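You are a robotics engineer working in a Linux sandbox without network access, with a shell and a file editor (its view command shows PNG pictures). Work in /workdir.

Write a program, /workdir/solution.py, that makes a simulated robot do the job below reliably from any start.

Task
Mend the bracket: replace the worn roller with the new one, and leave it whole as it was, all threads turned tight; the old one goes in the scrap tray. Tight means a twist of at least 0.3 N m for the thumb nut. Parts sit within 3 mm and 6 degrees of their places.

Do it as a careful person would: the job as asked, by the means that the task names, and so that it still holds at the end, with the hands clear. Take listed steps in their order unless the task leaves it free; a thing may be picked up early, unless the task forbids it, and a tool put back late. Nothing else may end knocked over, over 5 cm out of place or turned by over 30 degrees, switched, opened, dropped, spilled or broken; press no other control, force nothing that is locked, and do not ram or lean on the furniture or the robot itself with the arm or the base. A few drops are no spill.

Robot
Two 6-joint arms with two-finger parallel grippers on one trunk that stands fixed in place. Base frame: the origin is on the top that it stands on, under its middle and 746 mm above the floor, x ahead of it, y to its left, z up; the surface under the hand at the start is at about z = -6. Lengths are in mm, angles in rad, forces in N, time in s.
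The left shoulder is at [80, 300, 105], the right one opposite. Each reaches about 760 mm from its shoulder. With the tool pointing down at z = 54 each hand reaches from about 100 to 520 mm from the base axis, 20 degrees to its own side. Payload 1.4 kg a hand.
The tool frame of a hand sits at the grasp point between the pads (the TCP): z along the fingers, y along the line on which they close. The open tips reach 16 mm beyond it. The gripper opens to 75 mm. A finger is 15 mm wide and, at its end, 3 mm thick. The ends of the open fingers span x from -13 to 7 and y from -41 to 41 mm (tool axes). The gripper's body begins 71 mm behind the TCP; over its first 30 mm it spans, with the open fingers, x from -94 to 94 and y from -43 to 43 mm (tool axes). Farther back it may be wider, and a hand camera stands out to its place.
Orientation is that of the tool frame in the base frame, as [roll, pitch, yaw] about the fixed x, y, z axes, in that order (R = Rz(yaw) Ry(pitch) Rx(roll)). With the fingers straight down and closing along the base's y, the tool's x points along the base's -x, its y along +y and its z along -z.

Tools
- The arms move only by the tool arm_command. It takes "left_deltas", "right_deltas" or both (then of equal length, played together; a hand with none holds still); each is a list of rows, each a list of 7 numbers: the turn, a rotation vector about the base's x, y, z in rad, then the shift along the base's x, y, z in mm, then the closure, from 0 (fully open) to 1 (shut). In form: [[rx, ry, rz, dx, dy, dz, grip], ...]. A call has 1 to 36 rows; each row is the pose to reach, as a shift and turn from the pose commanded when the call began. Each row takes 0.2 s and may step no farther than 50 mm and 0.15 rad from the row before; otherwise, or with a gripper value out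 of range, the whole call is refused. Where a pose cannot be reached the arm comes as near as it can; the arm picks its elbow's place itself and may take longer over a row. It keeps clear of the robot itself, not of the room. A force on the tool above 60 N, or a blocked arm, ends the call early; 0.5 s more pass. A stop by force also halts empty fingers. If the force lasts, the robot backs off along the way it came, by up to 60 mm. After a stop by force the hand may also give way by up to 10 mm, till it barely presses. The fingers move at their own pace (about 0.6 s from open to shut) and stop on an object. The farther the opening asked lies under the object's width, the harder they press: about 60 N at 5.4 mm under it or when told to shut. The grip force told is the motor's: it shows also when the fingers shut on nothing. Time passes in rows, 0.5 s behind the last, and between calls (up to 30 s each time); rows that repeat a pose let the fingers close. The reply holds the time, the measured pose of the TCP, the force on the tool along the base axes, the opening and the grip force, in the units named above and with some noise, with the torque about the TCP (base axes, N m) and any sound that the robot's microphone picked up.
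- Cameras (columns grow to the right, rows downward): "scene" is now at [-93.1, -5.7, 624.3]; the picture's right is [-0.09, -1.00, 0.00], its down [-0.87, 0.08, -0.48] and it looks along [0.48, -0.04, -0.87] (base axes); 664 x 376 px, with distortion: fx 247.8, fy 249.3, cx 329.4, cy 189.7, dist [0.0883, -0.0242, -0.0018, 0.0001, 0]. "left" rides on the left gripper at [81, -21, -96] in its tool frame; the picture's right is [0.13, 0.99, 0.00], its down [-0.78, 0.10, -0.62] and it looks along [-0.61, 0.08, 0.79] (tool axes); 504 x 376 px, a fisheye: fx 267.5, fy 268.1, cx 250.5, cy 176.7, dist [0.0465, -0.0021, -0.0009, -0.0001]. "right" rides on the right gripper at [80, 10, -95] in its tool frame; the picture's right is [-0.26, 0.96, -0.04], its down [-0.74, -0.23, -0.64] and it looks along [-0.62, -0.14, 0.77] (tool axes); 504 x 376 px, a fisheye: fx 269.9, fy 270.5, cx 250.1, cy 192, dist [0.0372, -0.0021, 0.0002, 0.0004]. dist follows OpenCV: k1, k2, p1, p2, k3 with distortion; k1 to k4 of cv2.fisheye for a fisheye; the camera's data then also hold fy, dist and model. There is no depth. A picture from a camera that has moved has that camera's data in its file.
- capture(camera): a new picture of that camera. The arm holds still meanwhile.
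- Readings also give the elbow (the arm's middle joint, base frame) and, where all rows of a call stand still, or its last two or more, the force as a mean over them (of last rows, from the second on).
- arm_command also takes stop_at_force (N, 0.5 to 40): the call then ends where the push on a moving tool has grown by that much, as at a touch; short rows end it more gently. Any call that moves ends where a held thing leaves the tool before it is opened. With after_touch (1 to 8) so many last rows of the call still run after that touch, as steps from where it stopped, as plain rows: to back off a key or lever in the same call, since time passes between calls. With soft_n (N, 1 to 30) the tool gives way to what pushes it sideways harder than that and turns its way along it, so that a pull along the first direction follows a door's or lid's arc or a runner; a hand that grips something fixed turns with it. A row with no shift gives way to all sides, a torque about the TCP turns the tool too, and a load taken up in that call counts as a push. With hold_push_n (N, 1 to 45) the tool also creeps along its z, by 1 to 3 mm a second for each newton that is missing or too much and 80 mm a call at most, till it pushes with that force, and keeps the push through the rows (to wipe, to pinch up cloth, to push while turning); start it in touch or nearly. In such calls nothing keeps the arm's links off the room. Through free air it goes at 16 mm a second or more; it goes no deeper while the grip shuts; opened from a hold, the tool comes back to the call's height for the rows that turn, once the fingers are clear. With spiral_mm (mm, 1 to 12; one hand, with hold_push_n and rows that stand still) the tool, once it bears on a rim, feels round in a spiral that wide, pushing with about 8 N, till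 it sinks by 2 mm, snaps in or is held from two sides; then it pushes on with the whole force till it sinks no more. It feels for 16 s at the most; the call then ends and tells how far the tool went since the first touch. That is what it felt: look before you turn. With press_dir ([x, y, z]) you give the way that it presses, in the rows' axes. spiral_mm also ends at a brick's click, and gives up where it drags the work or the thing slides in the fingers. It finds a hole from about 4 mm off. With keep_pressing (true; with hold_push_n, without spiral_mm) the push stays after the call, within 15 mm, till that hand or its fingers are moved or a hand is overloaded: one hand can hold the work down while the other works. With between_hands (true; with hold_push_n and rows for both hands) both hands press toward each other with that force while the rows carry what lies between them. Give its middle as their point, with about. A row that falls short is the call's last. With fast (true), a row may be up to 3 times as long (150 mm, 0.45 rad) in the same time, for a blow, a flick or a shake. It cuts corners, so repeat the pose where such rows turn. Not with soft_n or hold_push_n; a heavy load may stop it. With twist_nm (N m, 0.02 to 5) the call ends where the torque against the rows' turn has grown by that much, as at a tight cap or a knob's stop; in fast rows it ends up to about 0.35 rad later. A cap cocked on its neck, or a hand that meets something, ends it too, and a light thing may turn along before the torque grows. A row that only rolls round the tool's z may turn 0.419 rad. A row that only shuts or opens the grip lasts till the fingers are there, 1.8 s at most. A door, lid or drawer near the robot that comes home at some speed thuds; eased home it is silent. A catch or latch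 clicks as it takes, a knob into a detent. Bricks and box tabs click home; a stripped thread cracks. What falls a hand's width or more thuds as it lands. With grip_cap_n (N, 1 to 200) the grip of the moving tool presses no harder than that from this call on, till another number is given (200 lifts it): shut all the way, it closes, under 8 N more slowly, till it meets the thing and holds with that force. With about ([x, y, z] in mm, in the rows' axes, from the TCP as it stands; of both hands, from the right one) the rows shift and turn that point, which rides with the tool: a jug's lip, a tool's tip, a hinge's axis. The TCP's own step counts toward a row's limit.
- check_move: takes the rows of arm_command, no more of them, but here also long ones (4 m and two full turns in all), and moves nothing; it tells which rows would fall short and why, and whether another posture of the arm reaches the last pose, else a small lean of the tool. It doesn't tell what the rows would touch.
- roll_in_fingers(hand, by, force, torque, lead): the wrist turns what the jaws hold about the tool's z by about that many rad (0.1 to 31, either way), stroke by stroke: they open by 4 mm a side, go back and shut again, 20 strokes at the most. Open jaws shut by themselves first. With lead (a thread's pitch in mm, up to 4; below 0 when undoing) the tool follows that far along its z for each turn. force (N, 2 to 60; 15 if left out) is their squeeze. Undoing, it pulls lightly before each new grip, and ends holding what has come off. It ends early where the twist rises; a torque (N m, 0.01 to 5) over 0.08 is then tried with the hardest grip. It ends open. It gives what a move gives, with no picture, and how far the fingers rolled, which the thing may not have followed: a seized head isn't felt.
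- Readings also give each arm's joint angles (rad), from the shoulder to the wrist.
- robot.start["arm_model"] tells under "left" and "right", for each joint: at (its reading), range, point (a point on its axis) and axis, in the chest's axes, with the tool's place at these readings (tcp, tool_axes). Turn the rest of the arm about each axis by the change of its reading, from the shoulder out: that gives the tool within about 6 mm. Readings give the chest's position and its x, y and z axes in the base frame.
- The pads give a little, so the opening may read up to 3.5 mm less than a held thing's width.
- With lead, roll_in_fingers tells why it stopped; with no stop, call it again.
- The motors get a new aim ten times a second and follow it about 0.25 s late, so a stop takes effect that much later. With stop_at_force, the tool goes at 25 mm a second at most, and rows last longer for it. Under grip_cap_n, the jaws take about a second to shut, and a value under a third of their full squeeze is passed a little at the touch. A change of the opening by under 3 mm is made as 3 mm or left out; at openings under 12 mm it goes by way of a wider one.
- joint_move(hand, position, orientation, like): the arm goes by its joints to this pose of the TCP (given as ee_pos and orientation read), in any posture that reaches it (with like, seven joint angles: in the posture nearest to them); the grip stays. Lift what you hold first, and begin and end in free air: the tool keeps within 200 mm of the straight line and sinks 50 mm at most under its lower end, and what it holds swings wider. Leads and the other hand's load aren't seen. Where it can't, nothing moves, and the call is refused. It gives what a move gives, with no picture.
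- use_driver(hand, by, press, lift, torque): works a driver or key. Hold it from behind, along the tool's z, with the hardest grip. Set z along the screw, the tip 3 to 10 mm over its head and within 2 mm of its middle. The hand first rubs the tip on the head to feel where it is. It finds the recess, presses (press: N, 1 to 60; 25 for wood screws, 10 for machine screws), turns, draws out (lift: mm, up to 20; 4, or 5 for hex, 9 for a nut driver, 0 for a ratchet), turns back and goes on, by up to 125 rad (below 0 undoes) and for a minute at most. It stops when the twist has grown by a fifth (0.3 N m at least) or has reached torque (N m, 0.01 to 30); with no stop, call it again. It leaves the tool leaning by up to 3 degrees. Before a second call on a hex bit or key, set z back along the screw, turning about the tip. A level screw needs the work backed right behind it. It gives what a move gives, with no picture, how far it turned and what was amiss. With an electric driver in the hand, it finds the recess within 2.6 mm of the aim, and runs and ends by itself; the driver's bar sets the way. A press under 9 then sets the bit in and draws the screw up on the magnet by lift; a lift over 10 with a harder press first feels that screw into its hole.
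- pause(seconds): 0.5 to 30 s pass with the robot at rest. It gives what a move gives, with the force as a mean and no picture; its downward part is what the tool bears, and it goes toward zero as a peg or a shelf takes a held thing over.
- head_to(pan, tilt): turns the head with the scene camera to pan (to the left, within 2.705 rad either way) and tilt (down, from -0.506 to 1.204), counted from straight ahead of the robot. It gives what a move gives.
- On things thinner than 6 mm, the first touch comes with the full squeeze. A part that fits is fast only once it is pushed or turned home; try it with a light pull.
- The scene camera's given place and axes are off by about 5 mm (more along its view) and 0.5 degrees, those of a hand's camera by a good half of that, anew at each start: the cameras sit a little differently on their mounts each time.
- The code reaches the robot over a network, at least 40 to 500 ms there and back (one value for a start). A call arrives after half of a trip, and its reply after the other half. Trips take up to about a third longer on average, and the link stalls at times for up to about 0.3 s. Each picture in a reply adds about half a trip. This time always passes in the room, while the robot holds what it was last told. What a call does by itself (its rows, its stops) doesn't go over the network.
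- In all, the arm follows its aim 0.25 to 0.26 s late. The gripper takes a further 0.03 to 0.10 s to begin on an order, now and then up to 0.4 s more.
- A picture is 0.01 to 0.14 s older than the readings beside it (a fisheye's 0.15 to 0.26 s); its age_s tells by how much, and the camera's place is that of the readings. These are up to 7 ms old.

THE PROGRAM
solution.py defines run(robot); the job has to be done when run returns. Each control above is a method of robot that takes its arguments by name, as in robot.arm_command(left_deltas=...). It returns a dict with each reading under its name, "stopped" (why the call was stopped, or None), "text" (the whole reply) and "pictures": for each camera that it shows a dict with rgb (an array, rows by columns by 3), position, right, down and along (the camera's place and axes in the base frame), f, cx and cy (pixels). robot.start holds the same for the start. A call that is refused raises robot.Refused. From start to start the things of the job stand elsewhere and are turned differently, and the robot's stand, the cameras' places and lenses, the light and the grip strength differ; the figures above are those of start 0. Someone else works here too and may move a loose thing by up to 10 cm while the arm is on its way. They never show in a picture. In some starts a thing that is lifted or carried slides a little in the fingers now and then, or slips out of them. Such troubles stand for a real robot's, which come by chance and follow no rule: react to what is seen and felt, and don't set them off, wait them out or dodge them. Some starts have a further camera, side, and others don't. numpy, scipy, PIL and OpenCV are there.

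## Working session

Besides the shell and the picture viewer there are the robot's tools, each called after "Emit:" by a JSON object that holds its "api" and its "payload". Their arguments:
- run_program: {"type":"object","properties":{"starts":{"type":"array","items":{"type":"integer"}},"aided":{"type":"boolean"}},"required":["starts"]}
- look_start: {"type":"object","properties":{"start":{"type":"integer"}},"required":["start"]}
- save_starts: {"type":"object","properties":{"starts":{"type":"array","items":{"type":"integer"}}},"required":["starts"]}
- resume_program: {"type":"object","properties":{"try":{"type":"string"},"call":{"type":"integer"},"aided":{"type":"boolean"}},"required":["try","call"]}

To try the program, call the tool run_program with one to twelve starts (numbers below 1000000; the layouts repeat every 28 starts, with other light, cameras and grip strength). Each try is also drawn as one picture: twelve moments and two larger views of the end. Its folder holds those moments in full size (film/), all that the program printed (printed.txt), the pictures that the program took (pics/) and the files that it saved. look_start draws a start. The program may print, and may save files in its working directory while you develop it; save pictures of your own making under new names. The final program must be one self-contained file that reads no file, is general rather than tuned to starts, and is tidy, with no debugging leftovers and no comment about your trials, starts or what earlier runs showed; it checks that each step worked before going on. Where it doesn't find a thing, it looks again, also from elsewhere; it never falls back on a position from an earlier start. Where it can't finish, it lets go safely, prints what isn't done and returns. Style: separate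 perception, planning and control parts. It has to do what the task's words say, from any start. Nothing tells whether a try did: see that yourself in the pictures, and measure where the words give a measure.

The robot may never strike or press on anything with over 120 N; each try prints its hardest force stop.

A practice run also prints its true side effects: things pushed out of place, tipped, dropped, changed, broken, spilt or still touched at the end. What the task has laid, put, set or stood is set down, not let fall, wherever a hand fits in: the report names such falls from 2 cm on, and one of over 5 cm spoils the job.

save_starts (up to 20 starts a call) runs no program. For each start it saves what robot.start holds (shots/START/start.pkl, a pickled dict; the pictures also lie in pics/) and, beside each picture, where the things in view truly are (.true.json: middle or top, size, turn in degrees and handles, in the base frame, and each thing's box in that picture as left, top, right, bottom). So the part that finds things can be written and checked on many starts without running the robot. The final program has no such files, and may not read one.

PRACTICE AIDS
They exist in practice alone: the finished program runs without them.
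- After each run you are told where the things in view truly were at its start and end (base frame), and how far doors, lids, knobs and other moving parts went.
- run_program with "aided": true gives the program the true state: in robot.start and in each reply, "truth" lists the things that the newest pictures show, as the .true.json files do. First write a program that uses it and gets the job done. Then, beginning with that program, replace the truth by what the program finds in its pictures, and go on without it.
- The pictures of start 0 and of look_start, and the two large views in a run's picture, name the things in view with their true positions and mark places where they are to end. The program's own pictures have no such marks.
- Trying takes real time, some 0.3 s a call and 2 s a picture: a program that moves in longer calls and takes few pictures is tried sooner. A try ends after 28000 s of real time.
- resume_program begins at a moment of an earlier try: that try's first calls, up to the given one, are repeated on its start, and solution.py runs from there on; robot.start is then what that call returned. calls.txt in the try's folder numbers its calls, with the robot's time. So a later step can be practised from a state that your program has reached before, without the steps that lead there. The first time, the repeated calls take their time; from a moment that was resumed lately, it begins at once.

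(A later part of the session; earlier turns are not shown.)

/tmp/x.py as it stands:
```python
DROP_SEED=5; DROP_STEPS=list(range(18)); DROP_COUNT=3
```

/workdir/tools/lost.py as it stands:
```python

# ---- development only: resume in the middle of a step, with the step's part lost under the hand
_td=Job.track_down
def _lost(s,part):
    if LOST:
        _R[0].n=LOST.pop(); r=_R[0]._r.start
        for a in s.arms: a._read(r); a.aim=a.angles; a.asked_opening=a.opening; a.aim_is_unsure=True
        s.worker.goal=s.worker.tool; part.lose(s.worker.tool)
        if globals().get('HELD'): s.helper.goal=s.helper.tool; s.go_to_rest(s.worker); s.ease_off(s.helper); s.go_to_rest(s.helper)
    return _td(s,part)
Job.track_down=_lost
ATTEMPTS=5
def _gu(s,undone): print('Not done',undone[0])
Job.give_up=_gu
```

```bash
cd /workdir; cat src/h_plan.py
```

```text
# ======================================================================================
# Planning
# ======================================================================================

POINTING_DOWN = np.diag([-1.0, 1.0, -1.0, 1.0])
TO_TIPS = pose_of((0, 0, TIP))
KNUCKLE = (-94, 0, -90)  # where the gripper's body stands out farthest, in the tool frame
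HOVER = POST_TOP + 6  # the height of a part's underside when it is lined up with its post
CARRY = 130.0  # the height at which anything passes over the bracket
PRESS_OPENING = 14.0
DRAWN_IN = 190.0  # how far from its foot a hand swings where little room is known
SMALL_LEANS = (0.0, 0.08, 0.16, 0.24, 0.32, 0.4, 0.48, -0.12)
ALL_LEANS = SMALL_LEANS + (-0.3, 0.6, 0.7, 0.8)


def hand_pose(tips, heading, lean=0.0):
    """The tool's pose with its fingertips at a point, facing a heading, the fingers tipped ahead by lean."""
    return flat_pose(tips[0], tips[1], heading, tips[2]) @ pose_of(turn=(0, -lean, 0)) @ POINTING_DOWN @ inv(TO_TIPS)


def tips_of(tool):
    return tool[:3, 3] + TIP * tool[:3, 2]


def heading_of(tool):
    return bearing(np.cross(tool[:3, 1], UP))


def lean_of(tool):
    return np.arctan2(tool[:3, 2] @ along(heading_of(tool)), -tool[2, 2])


def tilt_of(grasp):
    """How far a tool is rolled about a part's length, from straight over its top."""
    return np.arctan2(grasp[1, 2], -grasp[2, 2])


def backed_off(tool, way):
    """The tool moved as steeply upward as it can go without a finger closing in on what lies between them."""
    direction = UP - tool[2, 1] * tool[:3, 1]
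    return pose_of(way * direction / norm(direction)) @ tool


def drawn_in(arm, outward, radius=DRAWN_IN):
    """A pose high over the table and near the arm's foot, swung away from the other arm by an angle."""
    swing = outward * np.sign(arm.foot[1])
    return hand_pose(arm.foot + along(swing) * radius + UP * 180, swing)


def gap_between(balls, others):
    return (cdist(balls[0], others[0]) - balls[1][:, None] - others[1]).min()


def hand_balls(opening, mount):
    """Centres and radii of balls that fill the fingers, the gripper's body and its camera, in the tool frame."""
    balls = [(*mount[:3, 3] - 8 * mount[:3, 2], 24), (40, 0, -110, 22), (-44, 0, -135, 36), (-44, 0, -180, 40)]
    balls += [(x, y, -92, 21) for x in (-73, -44, -13) for y in (-28, 0, 28)]
    balls += [(x, y, -80, 9) for x in np.linspace(-86, -2, 7) for y in np.linspace(-42, 42, 7)]
    for z in (14, 7, -2, -12, -25, -40, -58):
        rear, front, inner, outer = (np.interp(-z, -FINGER[:, 4], column) for column in FINGER.T[:4])
        radius = max(2, (outer - inner) / 2)
        balls += [(x, side * (opening / 2 + outer - radius), z, radius)
                  for x in np.linspace(rear + radius, front - radius, 4) for side in (1, -1)]
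    return np.array(balls)[:, :3], np.array(balls)[:, 3]


class Planner:
    """Chooses grasps, places to lay parts aside and a way to hold the plate down.

    A grasp is the tool's pose in the part's frame.
    """

    def __init__(self, scene):
        self.scene = scene
        self.failed_presses = []

    def worker_and_helper(self):
        posts = [self.scene.on_bracket(x, 0)[:3, 3] for x in (-POST_X, POST_X)]
        return sorted(self.scene.arms, key=lambda arm: max(norm(post - arm.foot) for post in posts))

    @staticmethod
    def view(arm, point, height, roll):
        """A hand pose that shows a point on the table."""
        facing, distance = bearing(point - arm.foot), norm((point - arm.foot)[:2])
        beyond = max(0, distance - 420)
        tips = arm.foot + along(facing) * np.clip(distance, 200, 420) + UP * height
        return hand_pose(tips, facing + roll / (1 + beyond / 80), min(0.45, beyond / 300))

    def bracket_views(self, arm):
        """Hand poses that show the bracket from several sides and with the wrist at several angles."""
        for x, height, roll in ((0, 145, 0), (70, 150, -0.8), (60, 138, 0.7), (-70, 150, 1.1), (-80, 138, -0.6)):
            yield self.view(arm, self.scene.on_bracket(x, 0)[:3, 3], height, roll)

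    def views_of(self, arm, point):
        """Hand poses, clear of tall things, that show a place from several sides."""
        room, back = self.scene.room(), -along(bearing(point - arm.foot))
        for roll in (0, 1.2, -1.2):
            tools = (self.view(arm, point + back * short, 140, roll) for short in (20, 60, 100))
            yield from itertools.islice((tool for tool in tools if at_cells(room, apply(tool, KNUCKLE)) > 0
                                         and tips_of(tool)[0] > 0 and arm.may_go(tool)), 1)

    def has_room(self, arm, outward, radius):
        """Whether the table is known to be free of tall things under the hand, at these swings and out to a radius."""
        points = [tips_of(drawn_in(arm, swing, far)) for swing in outward for far in range(200, int(radius) + 120, 20)]
        return at_cells(self.scene.room(), np.array(points)).min() > 0

    def swing_radius(self, arm):
        return next((radius for radius in (290, 240) if self.has_room(arm, np.linspace(-1.1, 0, 23), radius)), DRAWN_IN)

    def table_views(self, arm, radius):
        for outward in (-1.2, -0.4, 0.4, 1.2) if radius == DRAWN_IN else (0.7, 0.0, -0.7):
            if (radius == DRAWN_IN and outward < 1) or outward == 0 or self.has_room(arm, [outward], radius):
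                yield drawn_in(arm, outward, radius)

    def headroom(self, arm, tool, opening):
        """How far the hand, all but its fingertips, stays over the table."""
        centres, radii = hand_balls(opening, self.scene.calibration.mounts[arm.side])
        return (apply(tool, centres)[:, 2] - radii)[radii > 10].min()

    def clearance(self, arm, tool, opening, but=None):
        """How far the hand stays from the table and the things on it."""
        centres, radii = hand_balls(opening, self.scene.calibration.mounts[arm.side])
        model = self.scene.bracket_model(but) + self.scene.loose_model(but, held=False)
        gaps = gap_to(model, self.scene.size, apply(tool, centres)) - radii
        return min(gaps.min(), self.headroom(arm, tool, opening))

    def grasp_of(self, kind, turn, lean):
        return hand_pose(kind.grip_point * self.scene.size + UP * 3 * abs(lean), turn, lean)

    @staticmethod
    def rolls(limit=1.8):
        return sorted(np.linspace(-limit, limit, 13), key=abs)

    def turns(self, arm, kind, pose):
        """The headings, in a part's frame, from which it can be gripped."""
        if kind.is_round:
            return bearing(pose[:3, 3] - arm.foot) - yaw_of(pose) + np.array(self.rolls())
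        return [np.pi, 0.0]

    def setting(self, arm, kind, grasp, pose, limit=1.8):
        """The pose, turned if the part is round, in which the arm best holds it there; and its misfit."""
        options = [pose]
        if kind.is_round:
            yaw = bearing(pose[:3, 3] - arm.foot) - heading_of(grasp)
            options = [flat_pose(*pose[:2, 3], yaw + roll, pose[2, 3]) for roll in self.rolls(limit)]
        best = (pose, np.inf)
        for option in options:
            best = min(best, (option, arm.misfit(option @ grasp)), key=lambda pair: pair[1])
            if best[1] == 0:
                break
        return best

    def post_grasp(self, arm, part):
        """A grasp with which a part can be drawn straight up off its post."""
        seat, hover = self.scene.seat(part), self.scene.on_bracket(part.post, HOVER)
        grasps = [self.grasp_of(part.kind, turn, lean) for lean in SMALL_LEANS
                  for turn in self.turns(arm, part.kind, seat)[:7]]
        return min(grasps, key=lambda grasp: arm.misfit(hover @ grasp) + arm.misfit(seat @ grasp))

    def suits(self, arm, part, onward):
        """Whether an arm holds a part so that it can bring it to a pose."""
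        return part.holder is arm and not part.is_askew and abs(lean_of(inv(part.grip))) < 0.55 and \
            self.setting(arm, part.kind, inv(part.grip), onward)[1] < 0.2

    def upright_grasps(self, arm, part, onward):
        """Costs and grasps with which the arm can also hold the part at the onward pose, if there is one."""
        @functools.cache
        def misfit(turn, lean):
            return 0 if onward is None else self.setting(arm, kind, self.grasp_of(kind, turn, lean), onward, 1.0)[1]
        kind = part.kind
        for lean in ALL_LEANS if onward is None else SMALL_LEANS:
            for rank, turn in enumerate(self.turns(arm, kind, part.pose)):
                strain = misfit(0 if kind.is_round else turn, lean)
                if strain < 0.15:
                    yield 20 * strain + abs(lean) + rank / 40, self.grasp_of(kind, turn, lean)

    def righting_grasps(self, arm, part):
        """Costs and grasps on a round part that has tipped over; the best come most nearly from its top."""
        pose, on_side = part.pose, abs(part.pose[2, 2]) < 0.5
        middle = apply(pose, part.kind.middle * self.scene.size)
        middle[2] = max(middle[2], apply(pose, part.kind.hull * self.scene.size)[:, 2].min() + 7)
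        facing, rolls = (bearing(pose[:3, 2]), (0, np.pi)) if on_side else (bearing(middle - arm.foot), self.rolls())
        for roll, lean in itertools.product(rolls, (0.7, -0.7, 0.55, -0.55) + (0,) * int(on_side)):
            grasp = inv(pose) @ hand_pose(middle, facing + roll, lean) @ pose_of(3 * UP)
            yield abs(lean_of(grasp)), grasp

    def makeshift_grasps(self, part):
        """Costs and grasps on a long part, however it lies: best on two faces, else deeper and on two edges."""
        kind, pose, size, facing = part.kind, part.pose, self.scene.size, yaw_of(part.pose)
        level = apply(pose, kind.hull * size)[:, 2].min()
        for shift, roll, lean, tilt in itertools.product((0, 15, -20), (0, np.pi), (0, 0.3, -0.3), self.rolls(0.6)):
            middle = apply(pose, (kind.waist + [shift, 0, 0]) * size)
            grasp = inv(pose) @ turned(hand_pose(middle, facing + roll, lean), along(facing) * tilt, middle)
            _, y, z = across = kind.across(grasp)
            grasp = grasp @ pose_of((7.5 if y * z else 2 if y else -3) * UP)
            skew = norm(grasp[:3, 1] - across) + abs(grasp[0, 2]) + bool(y * z)
            if tips_of(pose @ grasp)[2] - (kind.span(grasp) / 2 + 7) * abs(np.sin(tilt)) > level + 0.5:
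                yield 2 + abs(tilt_of(grasp)) + 2 * skew + abs(shift) / 50, grasp

    def table_grasp(self, arm, part, onward=None):
        """A free grasp on a loose part, or None. Without an onward pose, any that lifts it will do."""
        kind, room, options = part.kind, self.scene.room(), []
        grasps = list(self.upright_grasps(arm, part, onward)) if is_upright(part.pose) else []
        if onward is None and not (kind.is_round and grasps):
            grasps += self.righting_grasps(arm, part) if kind.is_round else self.makeshift_grasps(part)
        for cost, grasp in grasps:
            tool = part.pose @ grasp
            crowding = max(0, 30 - at_cells(room, apply(tool, KNUCKLE)))
            clearance = self.clearance(arm, tool, min(FULL_OPENING, kind.span(grasp) + 14), part)
            if clearance > 1:
                options.append((cost + crowding / 100 + 1 / min(clearance, 12), grasp))
        for _, grasp in sorted(options, key=score_of):
            if arm.misfit(part.pose @ grasp) == 0 and arm.may_go(raised(part.pose @ grasp, 40), part.pose @ grasp):
                return grasp
        return None

    def ways_to_turn(self, arm, nut):
        """Costs, pairs of a lean and of how far the hand rolls to either side, and the poses that these take."""
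        seat, hover = self.scene.seat(nut), self.scene.on_bracket(nut.post, HOVER)
        facing = bearing(hover[:3, 3] - arm.foot) - yaw_of(hover)
        for sweep in (1.6, 1.3, 1.0, 0.7):
            options = []
            for lean in SMALL_LEANS:
                grasps = [self.grasp_of(NUT, facing + roll, lean) for roll in np.linspace(-sweep, sweep, 7)]
                cost = 800 * max(arm.misfit(hover @ grasp) for grasp in grasps) + 60 * abs(lean) + 40 / sweep
                options.append((cost, (lean, sweep), [pose @ grasp for grasp in grasps for pose in (hover, seat)]))
            yield min(options, key=score_of)

    def ways_to_pull(self, arm, part):
        """Costs, grasps with which to pull a part off, and the poses that these take."""
        seat, hover = self.scene.seat(part), self.scene.on_bracket(part.post, HOVER)
        for turn in self.turns(arm, part.kind, seat):
            grasps = [self.grasp_of(part.kind, turn, lean) for lean in SMALL_LEANS[:-1]]
            misfit, grasp = min(((arm.misfit(hover @ grasp), grasp) for grasp in grasps), key=score_of)
            yield 300 * misfit, grasp, [raised(seat, rise) @ grasp for rise in (75, 50, 25, 0)]

    def lie(self, part):
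        """How to set a held part down, with its grip over the origin: as nearly upright as the hand can lean,
        or else on its side. Also the wrist's rolls, the best first."""
        grasp, centred = inv(part.grip), flat_pose(-part.kind.grip_point[0] * self.scene.size, 0)
        lean = lean_of(grasp)
        if not part.kind.is_round and abs(tilt_of(grasp)) > 0.4:
            return self.rolled_over(part, centred)
        if abs(lean) < 0.83:
            return centred, self.rolls(1.5)[:5 if part.kind.is_round else None]
        left_over, most = (np.pi / 2, 0.6 + part.kind.width / 200) if abs(lean) > 1.1 else (0.0, 0.65)
        hand_lean = np.clip(lean - np.sign(lean) * left_over, -most, most)
        return pose_of(turn=grasp[:3, 1] * (lean - hand_lean)) @ centred, self.rolls(1.5)[::-1]

    def rolled_over(self, part, centred):
        """The same for a long part, which is rolled about its length with the fingers pointing outward."""
        grasp = inv(part.grip)
        for most in np.linspace(1.15, 0.7, 10):
            roll = np.clip(tilt_of(grasp), -most, most) - tilt_of(grasp)
            pose = part.kind.resting(pose_of(turn=(roll, 0, 0)) @ centred, self.scene.size)
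            if self.headroom(part.holder, pose @ grasp, part.span + 14) > 9:
                break
        return pose, wrap(heading_of(pose @ grasp) - bearing((pose @ grasp)[:3, 2])) * np.array([1, 0.8])

    def parking(self, arm, part, taker, shunned=None):
        """A free place on the table for a held part, from where the taker can pick it up again."""
        scene, kind, grasp = self.scene, part.kind, inv(part.grip)
        lie, rolls = self.lie(part)
        bare, room = depth_in(ndimage.binary_closing(scene.bare)), scene.room()
        model = scene.bracket_model()[:1] + scene.loose_model(held=False)
        free = np.minimum(bare + 8, gap_to(model, scene.size, GRID))
        spots = GRID[::4, ::4][free[::4, ::4] > 22 + kind.width / 2]
        costs = norm(spots - scene.on_bracket(part.post, 0)[:3, 3], axis=1) / 2
        for hand, radius in ((arm, 300 + 150 * abs((lie @ grasp)[2, 1])), (taker, 300)):
            beyond = norm(spots - hand.foot, axis=1) - radius
            in_reach = (np.abs(beyond - 15) < 125) & (spots[:, 0] > hand.foot[0])
            spots, costs = spots[in_reach], (costs + 2 * np.maximum(0, beyond))[in_reach]
        costs += 3 * np.maximum(0, 60 - at_cells(room, spots))
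        if shunned is not None:
            costs -= norm(spots - shunned.foot, axis=1).clip(0, 650)
        for margin, spot, roll in itertools.product((14, 9, 4), spots[np.argsort(costs)], rolls):
            yaw = bearing(spot - arm.foot) + roll - heading_of(lie @ grasp)
            pose = kind.resting(flat_pose(*spot[:2], yaw) @ lie, scene.size)
            tool = pose @ grasp
            if at_cells(free, apply(pose, kind.hull * scene.size)).min() > 22 and \
                    at_cells(room, apply(tool, KNUCKLE)) > 10 and \
                    self.clearance(arm, tool, part.span + 14, part) > margin and \
                    arm.misfit(tool) == 0 and arm.may_go(raised(tool, 40), tool, backed_off(tool, 50)):
                return pose
        raise Trouble(f"there is no free place for the {part.name}")

    def presses(self, arm, part):
        """Costs, poses in which the fingertips hold the plate down for work on a part, and their balls."""
        scene, room = self.scene, self.scene.room()
        obstacles = [(POSTS, scene.calibration.bracket)] + scene.bracket_model()[1:] + scene.loose_model()
        fingers = np.vstack(hand_pieces(PRESS_OPENING)[1:])
        hand, widths = hand_balls(PRESS_OPENING, scene.calibration.mounts[arm.side])
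        places = {138: 0, 48: 8, 10: 11} if part.kind is RING else {138: 30, 48: 0, -48: 0, -138: 0}
        for x, y, veer, lean, roll in itertools.product(places, (-44, -34, 0, 34, 44), (-0.5, 0, 0.5),
                                                        (0.3, 0.5, 0.7, 0.85, 1.0), (-1.5, -0.8, 0, 0.8, 1.5)):
            point = scene.on_bracket(x * np.sign(part.post), PLATE_TOP, y)[:3, 3]
            tool = hand_pose(point, bearing(point - arm.foot) + veer, lean) @ flat_pose(0, 0, roll)
            tool = pose_of(point - min(apply(tool, fingers), key=lambda corner: corner[2])) @ tool
            centres = apply(tool, hand)
            over_plate = np.where(widths > 10, centres[:, 2] - point[2], 1000)
            clearance = (np.minimum(gap_to(obstacles, scene.size, centres), over_plate) - widths).min()
            if clearance > 5 and arm.misfit(tool) == 0:
                centres, radii = arm.balls(tool, PRESS_OPENING)
                crowding = (radii - at_cells(room, centres))[norm(centres - point, axis=1) < 250].max()
                cost = places[x] + abs(y) / 8 + 10 * abs(veer) + 3 * abs(roll) + 25 * lean
                cost += 40 * sum(norm(tool - other) < 15 for other in self.failed_presses)
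                yield cost + max(0, crowding) / 3 + 2 * max(0, 14 - clearance), tool, (centres, radii)

    def hold(self, worker, helper, part):
        """A way to work on a part, with the worker's rest and poses and the pose in which the helper presses."""
        def balls(arm, tools, opening=FULL_OPENING):
            return [np.concatenate(column) for column in zip(*(arm.balls(tool, opening) for tool in tools))]

        @functools.cache
        def route(number, outward):
            rest, tools = drawn_in(worker, outward), ways[number][2]
            first, last = (worker.arc(rest, worker.overhead(tools[end])) for end in (0, -1))
            return balls(worker, first[::2] + last[::2])
        ways = list((self.ways_to_turn if part.kind is NUT else self.ways_to_pull)(worker, part))
        presses, options = list(self.presses(helper, part)), []
        for number, (cost, _, tools) in enumerate(ways):
            at_work = balls(worker, tools)
            gaps = [gap_between(at_work, pressing) for _, _, pressing in presses]
            options += [(cost + more + max(0, 30 - gap), number, press, pressing)
                        for gap, (more, press, pressing) in zip(gaps, presses) if gap > 8]
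        for (_, number, press, pressing), outward in itertools.product(sorted(options, key=score_of), (0.0, 0.4, 0.8)):
            (_, way, tools), rest = ways[number], drawn_in(worker, outward)
            above = [raised(press, CARRY), raised(press, CARRY / 2)]
            closer = pose_of(8 * (along(bearing(tips_of(tools[0]) - apply(press, -100 * UP))) + UP)) @ press
            if gap_between(route(number, outward), pressing) > 8 and \
                    gap_between(worker.balls(rest), balls(helper, above)) > 30 and \
                    worker.may_go_beside(rest, tools, closer):
                return way, rest, tools, press
        raise Trouble("the plate can't be held down")
```

```bash
cd /workdir; cat runs/043_start247/printed.txt | head -30; echo ----; cat runs/043_start252/printed.txt | head -30; cat tools/tr.sh tools/why.sh tools/lost.sh tools/build.sh
```

```text
While trying to take off the thumb nut: the thumb nut slipped out of the fingers
While trying to take off the thumb nut: the thumb nut is out of reach
While trying to take off the thumb nut: the thumb nut is out of reach
While trying to take off the thumb nut: the thumb nut is out of reach
While trying to take off the thumb nut: the thumb nut can't be found
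While trying to take off the thumb nut: the thumb nut is out of reach
While trying to take off the thumb nut: the thumb nut is out of reach
While trying to take off the thumb nut: the thumb nut is out of reach
Not done: take off the thumb nut; take off the bush; take off the bush; take off the idler arm; take off the axle brace; take off the spacer; take off the retaining ring; scrap the worn roller; fit th
['== step 6 take the hands clear call 593 t 1208.4 size 0.9679']
real 2105 cpu 208
----
humb nut: a pose is out of the arm's reach
While trying to take off the thumb nut: a pose is out of the arm's reach
Not done: take off the thumb nut; take off the bush; take off the bush; take off the idler arm; take off the axle brace; take off the spacer; take off the retaining ring; scrap the worn roller; fit th
While trying to lay aside what is held: a pose is out of the arm's reach
While trying to lay aside what is held: a pose is out of the arm's reach
While trying to lay aside what is held: a pose is out of the arm's reach
While trying to lay aside what is held: a pose is out of the arm's reach
While trying to lay aside what is held: a pose is out of the arm's reach
While trying to lay aside what is held: a pose is out of the arm's reach
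While trying to lay aside what is held: a pose is out of the arm's reach
While trying to lay aside what is held: a pose is out of the arm's reach
['== step 6 take the hands clear call 294 t 527.1 size 0.9497 ']
real 1250 cpu 36
#!/bin/bash
# tr.sh run from to : compact trace between call numbers
awk -v a=${2:-0} -v b=${3:-99999} '{n=($1=="#")?$2:$1; if (n+0>0) cur=n+0; if ((cur>=a&&cur<=b)) print}' /workdir/runs/$1/trace.txt | sed -E 's/ +/ /g; s/\[ /[/g; s/ \]/]/g; s/ play//; s/<(attempt|remove|install)//g; s/_m<//; s/look_at_bracket<look_at_bracket/bracket/; s/ err \[[^]]*\]/'"${ERR:+&}"'/' | cut -c1-${W:-190}
#!/bin/bash
# why.sh run pattern [calls before] [nth] : the trace before a trouble, without the fits
l=$(grep -n "$2" /workdir/runs/$1/trace.txt | grep -v '   #' | sed -n "${4:-1}p" | cut -d: -f1)
n=$(head -$l /workdir/runs/$1/trace.txt | awk '$1+0>0{n=$1} END{print n}')
/workdir/tools/tr.sh $1 $((n-${3:-8})) $n | grep -v 'fit<fits'
#!/bin/bash
# lost.sh run step stop [nth slip]
cd /workdir
n=$(grep -B1 'slipped out' runs/$1/trace.txt | grep 'open<let_go' | sed -n "${4:-1}p" | awk '{print $1}')
echo "LOST=[$n]" > /tmp/x.py; EXTRA="/tmp/x.py tools/lost.py" tools/build.sh $1 $2 $3 >/dev/null; echo call $n
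#!/bin/bash
# build.sh [run step [stop]] [extra files via EXTRA]
cd /workdir
{ cat src/*.py; echo; if [ -n "$1" -a "$1" != "-" ]; then echo "RESUME=('$1',$2)"; else echo RESUME=None; fi; echo "STOP=${3:-None}"; cat $EXTRA tools/rec.py; } > solution.py
python -m py_compile solution.py && { [ -n "$1" -a "$1" != "-" ] && grep "== step $2 " runs/$1/trace.txt; true; }
```

```bash
cd /workdir; cat src/g_scene.py
```

```text
# ======================================================================================
# Perception: where the things are
# ======================================================================================

FOUND = 0.72  # the share of a part's edges that has to show in a picture
FOUND_TIPPED = 0.57  # the same for a part of a vivid colour that has tipped over into its own shadow
UNSEATED = 0.01  # the rise of a part that is at its seat but not known to be home


class Part:
    """One part. It is held by an arm, on its post at some rise over its seat, lying at a pose, or lost."""

    def __init__(self, name, kind, post=0.0, rise=0.0):
        self.name, self.kind, self.post, self.rise = name, kind, post, rise
        self.pose = self.holder = self.grip = self.first_grip = self.grip_doubt = self.last_at = None
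        self.holes, self.misses, self.is_askew = {post + x for x in kind.holes}, [], False

    @property
    def seated(self):
        return self.rise == 0 and not self.holder

    @property
    def span(self):
        return self.kind.span(inv(self.grip))

    def take(self, arm, grasp):
        self.grip = self.first_grip = inv(grasp)
        self.grip_doubt = spread(1.0, 0.3, 0.5, 0.005, 0.008, 1e-4 if self.kind.is_round else 0.006)
        self.holder, self.pose, self.rise, self.is_askew, arm.load = arm, None, None, False, self

    def lose(self, pose):
        self.pose, self.rise, self.last_at = None, None, pose[:3, 3]

    def miss(self, pose):
        """Notes that it couldn't be picked up where it was seen."""
        self.misses.append(pose[:3, 3])
        self.lose(pose)

    def misses_at(self, point):
        return sum(norm(point - miss) < 25 for miss in self.misses)


class Scene:
    """What is known of the bracket, its parts, the tray and the table, and the looking that updates it."""

    def __init__(self, robot, calibration, arms):
        self.robot, self.calibration, self.arms = robot, calibration, arms
        self.parts = {(kind, post): Part(name, kind, post) for post in (-POST_X, POST_X) for name, kind in (
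            ("retaining ring", RING), ("spacer", SPACER), ("bush", BUSH), ("thumb nut", NUT))}
        self.parts[BRACE, 0] = Part("axle brace", BRACE)
        self.parts[IDLER, 0] = Part("idler arm", IDLER)
        self.tray, self.bracket_found = None, False
        self.bare, self.shaded = np.zeros((2, *GRID.shape[:2]), bool)
        self.fixed_cameras = [name for name in robot.start["pictures"] if name not in calibration.chains]
        for arm in arms:
            mount, quality = find_mount(robot.start["pictures"][arm.side], arm.stated_mount, arm.opening)
            calibration.mounts[arm.side] = mount if quality > 0.5 else arm.stated_mount

    @property
    def size(self):
        return self.calibration.size

    def on_bracket(self, x, z, y=0.0):
        return self.calibration.bracket @ pose_of(np.array([x, y, z]) * self.size)

    def seat(self, part):
        return self.on_bracket(part.post, SEATS[part.kind])

    def pose(self, part):
        if part.holder:
            return part.holder.tool @ part.grip
        return part.pose if part.rise is None else raised(self.seat(part), part.rise)

    def bracket_model(self, but=None):
        parts = [part for part in self.parts.values() if part.seated and part is not but]
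        return [(PLATE, self.calibration.bracket)] + [(part.kind.mounted, self.seat(part)) for part in parts]

    def loose_model(self, but=None, held=True):
        parts = [part for part in self.parts.values() if part is not but and not part.seated
                 and (held if part.holder else self.pose(part) is not None)]
        return [(part.kind.solids, self.pose(part)) for part in parts] + [(TRAY, self.tray)] * (self.tray is not None)

    def over_plate(self, point):
        return (np.abs(apply(inv(self.calibration.bracket), point)[:2]) < PLATE[0].core * self.size).all()

    def in_tray(self, part):
        return part.pose is not None and (np.abs((inv(self.tray) @ part.pose)[:2, 3]) < TRAY[0].core).all()

    def photo(self, arm, picture=None):
        picture = picture or arm.picture()
        photo = Photo(picture, self.calibration.camera(arm.side, arm.angles))
        for corners in hand_pieces(arm.opening):
            photo.block(apply(arm.tool, corners), 3)
        for other in self.arms:
            if other is not arm:
                photo.block_balls(*other.balls())
        return photo

    def fixed_photos(self, pictures=None):
        for name in self.fixed_cameras:
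            picture = (pictures or self.robot.capture(camera=name)["pictures"])[name]
            photo = Photo(picture, raised(stated_pose(picture), TABLE_UNDER_BASE))
            for arm in self.arms:
                photo.block_balls(*arm.balls())
            yield photo

    def find_bracket(self, photo, guesses=None, doubt=spread(5, 5, 15, 0.01, 0.01, 0.03)):
        """Looks for the bracket near some guesses, or for the whole of it anywhere in a photo."""
        best, found = 0.62, None
        back = inv(self.calibration.bracket)
        for guess in guesses or bracket_guesses(photo):
            model = [(solids, guess @ back @ pose) for solids, pose in self.bracket_model()]
            match = photo.match(model, self.size, doubt, good=0.7)
            if match.quality > best and match.count > 150:
                pose = guess @ nudge(match.offset)
                best, found = match.quality, flat_pose(*photo.on_level(photo.pixels(pose[:3, 3]), 0)[:2], yaw_of(pose))
        if found is not None:
            self.calibration.place_bracket(found)
            self.bracket_found = True
        return found is not None

    def follow_bracket(self, photo):
        guesses = [self.calibration.bracket @ flat_pose(0, 0, yaw) for yaw in (0, -0.3, 0.3, -0.6, 0.6)]
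        return self.find_bracket(photo, guesses, spread(45, 45, 8, 0.01, 0.01, 0.1))

    def look_at_bracket(self, arm, shifts=(1, 10, 50)):
        """Corrects the calibration by a picture of the bracket, which may have shifted. None if it isn't seen."""
        calibration, picture = self.calibration, arm.picture()
        photo = self.photo(arm, picture)
        sensitivity = calibration.sensitivity(arm.side, arm.angles)

        def doubt(shift):
            return sensitivity @ calibration.doubt @ sensitivity.T + spread(shift, shift, 0, 0, 0, shift / 200)

        def surprise(shift):
            return match.offset @ np.linalg.solve(doubt(shift), match.offset) + np.linalg.slogdet(doubt(shift))[1]
        for shift in shifts:
            match = photo.match(self.bracket_model(), self.size, doubt(shift), self.loose_model(), good=0.75)
            if match.count * match.quality > 40 and match.quality > 0.6:
                calibration.loosen("bracket", min(shifts, key=surprise) * np.array([1, 1, 1 / 200]))
                calibration.learn(sensitivity, match)
                return self.photo(arm, picture)
        return None

    def blueness(self, pose, photos):
        """How blue the tyre of a roller at this pose looks."""
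        samples = []
        for photo in photos:
            eye = apply(inv(pose), photo.camera[:3, 3])
            band = [along(bearing(eye) + a) * 25 + UP * np.clip(eye[2], 6, 18) for a in np.linspace(-0.9, 0.9, 15)]
            points = apply(pose, np.array(band) * self.size)
            samples += list(photo.tones(points[photo.unhidden(points, self.bracket_model(), self.size)], BLUE))
        return np.median(samples) if samples else np.nan

    def darkness(self, points, photo):
        """How much darker than the bare table some points look."""
        table = GRID[self.bare][::20]
        table = table[photo.shows(table)]
        return np.median(photo.tones(points, DARK)) - np.median(photo.tones(table, DARK)) if len(table) else np.nan

    def has_colour(self, kind, pose, photo):
        """Tells the rollers apart, a nut's red top from its steel foot, and the brace and spacer from mere edges."""
        circle = np.array([along(angle) for angle in range(19)]) * self.size
        middle = apply(pose, kind.middle * self.size)
        if kind is NUT:
            eye = apply(inv(pose), photo.camera[:3, 3])
            is_red = photo.tones(apply(pose, circle * 6.6 + UP * NUT.height * self.size * (eye[2] > 0)), RED) > 0.5
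            return abs(eye[2]) < 0.4 * norm(eye) or np.mean(is_red == (eye[2] > 0)) > 0.7
        if kind is SPACER:
            change = photo.tones(middle + circle * kind.width, np.eye(3)) - photo.tones(middle, np.eye(3))
            stands_alone = np.mean((np.ptp(change, axis=1) < 0.1) & (change.min(1) > -0.1)) < 0.2
            is_dark = self.darkness(middle + 8.6 * circle @ pose[:3, :3].T, photo) > 1.0
            return not is_dark and (stands_alone or is_upright(pose) or at_cells(self.room(), middle) > 25)
        if kind is BRACE:
            return not self.darkness(apply(pose, np.linspace((-80, 0, 5), (80, 0, 5), 15)), photo) < 1.0
        return kind not in (ROLLER, WORN_ROLLER) or (self.blueness(pose, [photo]) > 0.25) == (kind is ROLLER)

    def name_rollers(self, photos):
        """Tells the worn roller from the sound one, whose tyre is blue, and adds them and the new one."""
        blueness = {post: self.blueness(self.on_bracket(post, SEATS[ROLLER]), photos) for post in (-POST_X, POST_X)}
        if not abs(blueness[POST_X] - blueness[-POST_X]) > 0.3:
            raise Trouble("the worn roller can't be told from the sound one")
        post = min(blueness, key=blueness.get)
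        self.parts[ROLLER, -post] = Part("sound roller", ROLLER, -post)
        self.parts[ROLLER, post] = Part("new roller", ROLLER, post, rise=None)
        self.parts[WORN_ROLLER, post] = Part("worn roller", WORN_ROLLER, post)
        return post

    def chart_table(self, photo):
        """Adds the bare table top that a photo shows to the chart, and passes the photo on."""
        if self.bracket_found:
            beside = (np.abs(apply(inv(self.calibration.bracket), GRID)[..., :2]) - PLATE[0].core).max(-1)
            sight = photo.camera[:3, 3] - GRID
            steep = sight[..., 2] > 0.88 * norm(sight, axis=-1)  # nothing tall can hide the table there
            sample = (self.bare | (beside < 80)) & steep if photo.lens.fisheye else (self.bare & steep) | (beside < 80)
            bare, shaded = Overhead(photo, 0).plain(sample & (beside > 10), 0.011)
            self.bare |= bare & (beside > 0)
            self.shaded |= shaded
        return photo

    def room(self):
        """For each cell, its distance from places that aren't known to be free of tall things; negative in them."""
        known = self.bare | (gap_to(self.bracket_model()[:1] + self.loose_model(held=False), self.size, GRID) < 25)
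        enclosed = depth_in(depth_in(~known) < 65) > 65
        unknown = ndimage.binary_opening(~(known | (enclosed & self.shaded)), iterations=7)
        return depth_in(~unknown) - depth_in(unknown)

    def is_free(self, kind, pose, photo):
        """Whether the table is still bare where a part is to lie. If not, the chart loses that place."""
        under = gap_to([(kind.solids, pose)], self.size, GRID) < 8
        things = self.bracket_model() + self.loose_model()
        points = GRID[under][photo.unhidden(GRID[under], things, self.size, margin=7)]
        free = (~at_cells(Overhead(photo, 0).plain(self.bare, 0.024)[0], points)).sum() < 12
        self.bare &= free | ~under
        return free

    def hints(self, part, photo):
        """Patches that look like a part, each as its pixel, the level under it and its bearing."""
        kind, supports = part.kind, self.bracket_model() + [(TRAY, self.tray)] * (self.tray is not None)
        levels, half = np.arange(100.0, -1, -1)[:, None], kind.cue.middle[2]
        alike = [apply(self.pose(other), other.kind.hull * self.size) for other in self.parts.values()
                 if other is not part and other.kind.shows(kind.colour) and self.pose(other) is not None]
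        overhead = Overhead(self.chart_table(photo).without(alike), half)
        on_table = self.room() > -kind.cue.width
        cues = [(kind.cue, kind.colour, on_table)]
        if kind is SPACER:  # against a bright ground only its bore stands out
            cues.append((kind.solids[-1], DARK, on_table & (gap_to(self.loose_model(but=part), self.size, GRID) > 3)))
        blobs = (sorted(((blob.likeness(solid), blob) for blob in overhead.blobs(colour, solid.width, 30, where)),
                        key=score_of, reverse=True) for solid, colour, where in cues)
        for likeness, blob in itertools.chain.from_iterable(blobs):
            pixel = photo.pixels(blob.middle + UP * half)
            ray = photo.on_level(pixel, levels + half)
            first = np.argmax((gap_to(supports, self.size, ray - UP * half) < 1) | (levels[:, 0] == 0))
            if likeness > 0.2 and gap_to(supports, self.size, ray[first]) > 1 and part.misses_at(ray[first]) < 2:
                yield pixel, levels[first, 0], blob.yaw

    def could_lie(self, part, pose, others):
        """Whether a part at this pose rests on something, and isn't sunk into the table, the bracket or its twin."""
        kind, size = part.kind, self.size
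        feet, middle = apply(pose, kind.hull * size), apply(pose, kind.middle * size)
        if kind.is_round:
            feet = np.array([[*middle[:2], feet[:, 2].min()]])
            posts = [self.on_bracket(x, z)[:3, 3] for x in (-POST_X, POST_X) for z in np.arange(0, POST_TOP, 4)]
            if gap_to([(kind.solids, pose)], size, np.array(posts)).min() < 2:
                return False
        taken = self.bracket_model() + [other for other in others if other[0] is kind.solids]
        return -8 < np.minimum(feet[:, 2], gap_to(others, size, feet)).min() < 7 and gap_to(taken, size, middle) > 0

    def fit(self, part, photo, guess, doubts, least_shown):
        """The quality and the pose of a loose part's match near a guess that errs along and about level axes."""
        kind, others = part.kind, self.bracket_model() + self.loose_model(but=part)
        frame = levelled(guess @ pose_of(kind.cue.middle * self.size))
        if norm((frame - photo.camera)[:3, 3]) > 17 * kind.width or \
                photo.shows(apply(guess, kind.hull * self.size)).mean() < least_shown:
            return 0, guess
        sight = np.linspace(apply(guess, kind.hull[::8] * self.size), photo.camera[:3, 3], 20)
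        near = [([solid], pose) for solids, pose in others for solid in solids
                if gap_to([([solid], pose)], self.size, sight).min() < 25]
        match = photo.match([([], frame), (kind.solids, guess)], self.size, spread(*doubts), near, good=0.85)
        pose = frame @ nudge(match.offset) @ inv(frame) @ guess
        credible = match.count > kind.width and (np.abs(match.offset) < 4 * np.array(doubts))[2:].all()
        credible = credible and self.has_colour(kind, pose, photo) and self.could_lie(part, pose, others)
        quality = match.quality + 0.08 * (kind is NUT)  # its knurls stray from a round outline
        return quality * credible, levelled(pose) if pose[2, 2] > np.cos(0.04) else pose

    def fits(self, part, photo, hint, fall=None):
        """Fits of a part at a hint, as it would lie level and upright, or after a fall."""
        kind, (pixel, level, yaw), (roll, pitch) = part.kind, hint, fall or (0, 0)
        lie = kind.resting(pose_of(turn=(0, pitch, 0)) @ pose_of(turn=(roll, 0, 0)), self.size, level)
        middle = apply(lie, kind.cue.middle * self.size)
        if not kind.is_round:
            turns, turn = (2, 0.08) if kind.cue.core.any() else (12, 0.18)
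            doubts = (10, 6, 6, 0.25, 0.08, turn) if fall else (10, 6, 2, 0.01, 0.01, turn)
        elif abs(lie[2, 2]) < 0.5:
            turns, doubts = 8, (3, 3, 1, 0.1, 1e-4, 0.25)
        else:
            turns, doubts = 1, (5, 5, 5, 0.25, 0.25, 1e-4) if fall == PROPPED else (5, 5, 1, 0.002, 0.002, 1e-4)
        for turn in np.arange(turns) * 2 * np.pi / turns:
            place = flat_pose(*photo.on_level(pixel, middle[2])[:2], yaw + turn)
            quality, pose = self.fit(part, photo, place @ flat_pose(*-middle[:2]) @ lie, doubts, 0.8)
            yield quality - 0.06 * bool(fall) - 0.08 * (kind.is_round and fall == PROPPED), pose

    def refit(self, part, photo):
        """The fit of a part near where it lay last. It needs less proof than a new find, the less if found anew."""
        tilt = 0.002 if part.pose[2, 2] > 0.9999 else 0.05
        doubts = (4, 4, 0.5, tilt, tilt, tilt) if part.kind.is_round else (4, 4, 2, tilt + 0.008, tilt + 0.008, 0.03)
        quality, pose = self.fit(part, photo, part.pose, doubts, 0.3)
        credit = (0.17 if part.kind.is_round else 0.1) if is_upright(pose) else 0.05
        return quality + credit + 0.15 * (part.misses_at(pose[:3, 3]) > 0), pose

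    def spot(self, part, photo):
        """Looks for a loose part in a photo, first where it lay last, and notes its pose."""
        best = (0, None) if part.pose is None else self.refit(part, photo)
        if best[0] < FOUND or not is_upright(best[1]):
            hints, room = list(self.hints(part, photo))[:25 if part.kind is SPACER else 4], self.room()
            for falls, hint in [([None], hint) for hint in hints] + [(part.kind.falls, hint) for hint in hints[:4]]:
                fits = (fit for fall in falls if best[0] < 0.9 for fit in self.fits(part, photo, hint, fall))
                on_table = (fit for fit in fits if at_cells(room, fit[1][:3, 3]) > 20 - 1.3 * part.kind.cue.width)
                best = max([best, *on_table], key=score_of)
        if best[0] >= FOUND or (part.kind.is_vivid and best[0] >= FOUND_TIPPED and not is_upright(best[1])):
            part.pose = best[1]
            return True
        return self.spot_in_tray(part, photo)

    def is_gone(self, part, photo):
        """Looks once more at a loose part. It doesn't count as gone where its place is hidden."""
        hull, others = apply(part.pose, part.kind.hull * self.size), self.bracket_model() + self.loose_model(but=part)
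        return photo.unhidden(hull, others, self.size).mean() > 0.3 and not self.spot(part, photo)

    def neighbours(self, part, reach):
        """The loose parts that lie within a reach of where this one is gripped, the nearest first."""
        gaps = {other: gap_to([(other.kind.solids, other.pose)], self.size, apply(part.pose, part.kind.waist))
                for other in self.parts.values() if other is not part and other.pose is not None}
        return [other for other in sorted(gaps, key=gaps.get) if gaps[other] < reach and other.kind is not WORN_ROLLER]

    def spot_in_tray(self, part, photo):
        """Looks for the worn roller as a patch of its size that covers the tray's red floor."""
        if part.kind is not WORN_ROLLER or self.tray is None:
            return False
        self.spot_tray(photo)
        points = GRID + 20 * UP
        floor = (np.abs(apply(inv(self.tray), GRID)[..., :2]) < TRAY[0].core - 8).all(-1) & photo.shows(points)
        redness = photo.tones(points, RED)
        red = np.percentile(redness[floor], 80) if floor.sum() > 600 else 0
        depth = depth_in(floor & ndimage.binary_closing(redness < 0.75 * red, iterations=2))
        if red < 0.65 or not 20 < depth.max() < 40:
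            return False
        part.pose = flat_pose(*GRID[depth == depth.max()][0, :2], z=TRAY_FLOOR)
        return True

    def spot_tray(self, photo):
        tray = find_tray(photo)
        self.tray = self.tray if tray is None else tray
        return tray is not None

    def gauge(self, part, photo):
        """Measures how a held part sits in the fingers. Tells whether it was seen there."""
        model = [([solid.tinted(EITHER) for solid in part.kind.solids], self.pose(part))]
        loose = spread(3, 0.5, 3, 0.01, 0.04, 1e-4 if part.kind.is_round else 0.015)
        match = photo.match(model, self.size, loose, good=0.85)
        if match.quality < 0.55 or match.offset[2] > 5 or norm(match.offset[:3]) > 12:
            return False
        expected = six_of(inv(part.grip) @ part.first_grip)
        surprise = match.offset - expected
        if surprise @ np.linalg.solve(part.grip_doubt + inv(match.information + inv(loose)), surprise) > 30:
            part.first_grip = part.grip = part.grip @ nudge(match.offset)
        else:
            firmness = inv(part.grip_doubt)
            blend = np.linalg.solve(match.information + firmness, match.pull + firmness @ expected)
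            part.grip = part.grip @ nudge(blend)
        return True

    def match_on_post(self, part, photo, rise, doubt):
        model = [(part.kind.mounted, raised(self.seat(part), rise))]
        others = self.bracket_model(but=part) + self.loose_model(but=part)
        tilt = 0.02 if rise else 0.005
        return photo.match(model, self.size, spread(0.4, 0.4, doubt, tilt, tilt, 0.005), others, good=0.85)

    def height_over_seat(self, part, photo):
        """How far a part that is on its post stands above its seat; None if it isn't seen there."""
        best = 0.48, None
        for guess in np.arange(0, POST_TOP - SEATS[part.kind], 8):
            if best[0] < 0.8:
                match = self.match_on_post(part, photo, guess, 4)
                rise = guess + match.offset[2]
                best = max(best, ((match.quality - 0.15 * bool(guess)) * (rise > -4), rise), key=score_of)
        return best[1]

    def missing_under(self, part, photo):
        """The part on which this one is to lie, if a photo shows that it is gone."""
        below = [other for other in self.parts.values()
                 if other.seated and other.last_at is not None and other.holes & part.holes]
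        for other in sorted(below, key=lambda other: SEATS[other.kind])[-1:]:
            match = self.match_on_post(other, photo, 0, 2)
            if match.count >= 15 and match.quality < 0.25:
                return other
        return None
```

```bash
cd /workdir; W=150 tools/why.sh 043_start252 "out of the arm" 30 1 | grep -v ' match ' | tail -60; grep -n -i 'drop' runs/043_start252/trace.txt | head
```

```text
 248 [travel<_dropping<look_from] r tips [124.6 -53.9 145.9] F [-0.1, -0.2, 0.1] Tz 0.0 g 0.0 o 75.0
 249 spot thumb nut False 
 251 [travel<_dropping<look_from] r tips [124.6 -55.4 147.4] F [-0.2, -0.2, 1.4] Tz -0.01 g 0.1 o 75.0
 252 spot thumb nut False 
 254 [travel<_dropping<look_from] r tips [124.7 -57.3 147.3] F [0.7, -0.9, -0.1] Tz 0.0 g 0.2 o 75.0
 255 spot thumb nut True [198.6 -321.3 18.8]
 257 [travel<_dropping<look_from] r tips [193.8 -101.3 148.8] F [0.8, 0.3, 0.5] Tz 0.0 g 0.1 o 75.0
 258 spot thumb nut True [265.1 -319.5 -0.3]
 # 259 check_move ["right hand would fall short: row 4, 5 (row 4: the arm would meet the robot's body; short by 66.0 mm and 0.0 rad; no clear posture 
 # 260 check_move ["right hand would fall short: row 5, 6 (row 5: the arm would meet the robot's body; short by 13.0 mm and 0.0 rad; no clear posture 
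 # 261 check_move ["right hand would fall short: row 3, 4, 5 (row 3: the arm would meet the robot's body; short by 11.0 mm and 0.122 rad; no clear pos
 # 262 check_move ["right hand would fall short: row 3, 4, 5 (row 3: the arm would meet the robot's body; short by 7.0 mm and 0.07 rad; no clear postu
 # 263 check_move ["right hand would fall short: row 4, 5 (row 4: the arm would meet the robot's body; short by 47.0 mm and 0.0 rad; no clear posture 
 # 264 check_move ["right hand would fall short: row 5 (row 5: the arm would meet the robot's body; short by 9.0 mm and 0.0 rad; no clear posture reac
 # 265 check_move ["right hand would fall short: row 5, 6 (row 5: the arm would meet the robot's body; short by 27.0 mm and 0.0 rad; another posture o
 267 [travel<_dropping<pick_up] r tips [164. -160.4 79.7] F [-1.3, 1.2, 0.0] Tz 0.01 g 0.1 o 75.0
 268 spot thumb nut True [198.9 -319.2 18.8]
 269 [move<pick_up<pick_up_somehow] r tips [160.7 -159.1 23.8] F [0.6, -0.5, 0.2] Tz 0.02 g 0.2 o 54.0
 270 spot thumb nut True [199.6 -320.3 19.]
 271 [move<pick_up<pick_up_somehow] r tips [161.2 -158.7 22.5] F [0.3, 1.2, 0.1] Tz -0.01 g 0.1 o 42.0
 272 [move<pick_up<pick_up_somehow] r tips [162.6 -158.3 12.9] F [1.0, 0.0, 9.1] Tz 0.23 g 0.0 o 41.8
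 273 [settle<grip<pick_up] r tips [162.7 -158.2 12.9] F [1.8, -3.4, 12.9] Tz 0.07 g 0.0 o 41.9
 274 [settle<grip<pick_up] r tips [161.7 -157.7 12.4] F [2.1, -2.8, 16.5] Tz 0.39 g 0.0 o 41.9
 275 [settle<grip<pick_up] r tips [161.9 -157.8 12.4] F [1.6, -2.5, 18.3] Tz 0.24 g 0.2 o 41.9
 276 [shut<grip<pick_up] r tips [161.4 -160.3 12.5] F [0.3, -4.3, 17.6] Tz -0.15 g 17.2 o 28.6
 277 [move<pick_up<pick_up_somehow] r tips [162.4 -157.2 16.4] F [0.3, -0.8, -0.2] Tz 0.02 g 16.4 o 28.5 part [164.8 -157.6 23.9]
While trying to take off the thumb nut: a pose is out of the arm's reach
While trying to take off the thumb nut: a pose is out of the arm's reach
While trying to take off the thumb nut: a pose is out of the arm's reach
While trying to take off the thumb nut: a pose is out of the arm's reach
While trying to take off the thumb nut: a pose is out of the arm's reach
While trying to take off the thumb nut: a pose is out of the arm's reach
While trying to take off the thumb nut: a pose is out of the arm's reach
Not done: take off the thumb nut; take off the bush; take off the bush; take off the idler arm; take off the axle brace; take off the spacer; take off
== step 2 lay aside what is held call 284 t 518.5 size 0.9497 bracket [296.31 -126.8 -72.65]
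While trying to lay aside what is held: a pose is out of the arm's reach
While trying to lay aside what is held: a pose is out of the arm's reach
While trying to lay aside what is held: a pose is out of the arm's reach
While trying to lay aside what is held: a pose is out of the arm's reach
While trying to lay aside what is held: a pose is out of the arm's reach
While trying to lay aside what is held: a pose is out of the arm's reach
While trying to lay aside what is held: a pose is out of the arm's reach
While trying to lay aside what is held: a pose is out of the arm's reach
== step 3 let go of what is held call 292 t 518.5 size 0.9497 bracket [296.31 -126.8 -72.65]
8: 1 play [move<travel<_dropping] l tips [-390.9  217.5  133.7] err [ 1.  -0.8  1.6 -0.1 -6.   3. ] F [-1.7, -0.2, -1.6] Tz 0.01 g 0.0 o 75.0
9: 2 play [travel<_dropping<go_to_rest] l tips [-436.7   73.4  187.4] err [   0.7   -1.3    0.1   -1.7 -100.9    0.5] F [0.4, -0.3, 0.7] Tz -0.01 g 0.1 o 75.0
10: 3 play [travel<_dropping<get_bearings] r tips [ -1.6  -1.8 150.9] err [ 1.1  2.   0.1 -1.5 -4.   1.3] F [-1.4, 0.0, -0.5] Tz 0.0 g 0.0 o 75.0
12: 5 play [travel<_dropping<get_bearings] r tips [ 70.1   1.5 158.4] err [-1.2  0.8 -0.1 -1.5 -0.2 -3.8] F [0.4, -0.1, 0.4] Tz 0.02 g 0.0 o 75.0
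14: 7 play [travel<_dropping<get_bearings] r tips [ 59.8   0.1 141.5] err [-0.2  0.1  1.3 -2.1  2.3  5.8] F [0.9, 1.0, -0.2] Tz 0.0 g 0.0 o 75.0
16: 9 play [travel<_dropping<get_bearings] r tips [-68.6  -0.4 159.3] err [ 1.3  0.5 -1.2  2.4  0.8  3.7] F [-0.1, -0.2, -0.1] Tz 0.06 g 0.0 o 75.0
18: 11 play [travel<_dropping<get_bearings] r tips [-80.5  -0.2 144.2] err [ 0.2  0.5  1.2  6.5  4.9 -6.8] F [-0.6, -0.3, -0.5] Tz 0.02 g 0.1 o 75.0
20: 15 play [travel<_dropping<look_from] r tips [ -55.4 -170.8  189.7] err [   0.    -0.1    0.4   -0.4 -115.1    8.7] F [0.5, 0.0, -0.1] Tz 0.01 g 0.1 o 75.0
21: 17 play [travel<_dropping<look_from] r tips [ 81.3 -96.5 189.6] err [   2.    -0.2    0.5    0.3 -107.4   -4.5] F [-0.1, 0.2, -0.4] Tz -0.06 g 0.2 o 75.0
22: 19 play [travel<_dropping<look_from] r tips [ 230.4 -140.   190.7] err [   0.8   -0.4   -0.5    0.8 -110.9   -4.2] F [-0.1, 0.2, -1.7] Tz 0.0 g 0.0 o 75.0
```

```bash
cd /workdir; W=150 tools/why.sh 043_start247 "slipped out" 14 1 | grep -v ' match ' | tail -30; ls runs/043_start247 | head -30
```

```text
 306 [open<let_go<release] l tips [95.1 -0.3 111.8] F [-0.4, 0.5, -0.9] Tz -0.01 g 0.0 o 41.1
 307 [turn_nut<regrip_nut<unscrew] l tips [93.9 -1.1 112.] F [-0.1, 0.0, -0.2] Tz 0.0 g 0.1 o 41.1
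 309 [move<regrip_nut<unscrew] l tips [94.5 -0.1 113.] F [-1.1, 1.5, -1.3] Tz 0.01 g 0.1 o 41.1
 310 [shut<grip<regrip_nut] l tips [95.2 -0.3 110.1] F [0.5, 0.2, -0.4] Tz 0.02 g 16.5 o 28.5
 312 [open<let_go<_command] l tips [95. 0. 120.9] F [-1.2, 0.6, -0.5] Tz -0.04 g 0.1 o 41.4
 317 [travel<_dropping<go_to_rest] l tips [-167.3 -237.5 185.] F [0.5, -0.1, 1.2] Tz 0.03 g 0.1 o 74.4
 318 [ease_off<plate_held<__exit__] r tips [132.4 -36.5 25.] F [-0.4, 0.1, 0.9] Tz 0.03 g 0.0 o 13.8
 319 [move<travel<_dropping] r tips [136.8 -36.7 131.] F [-0.4, 0.0, -1.4] Tz -0.02 g 0.1 o 13.8
 320 [travel<_dropping<go_to_rest] r tips [414.8 -23.2 185.2] F [0.3, 0.1, 0.4] Tz -0.03 g 0.0 o 75.0
While trying to take off the thumb nut: the thumb nut slipped out of the fingers
calls.txt
film
film.png
log.pkl
pics
printed.txt
solution.py
state-1.pkl
state0.pkl
state1.pkl
state2.pkl
state3.pkl
state4.pkl
state5.pkl
state6.pkl
trace.txt
views.pkl
```

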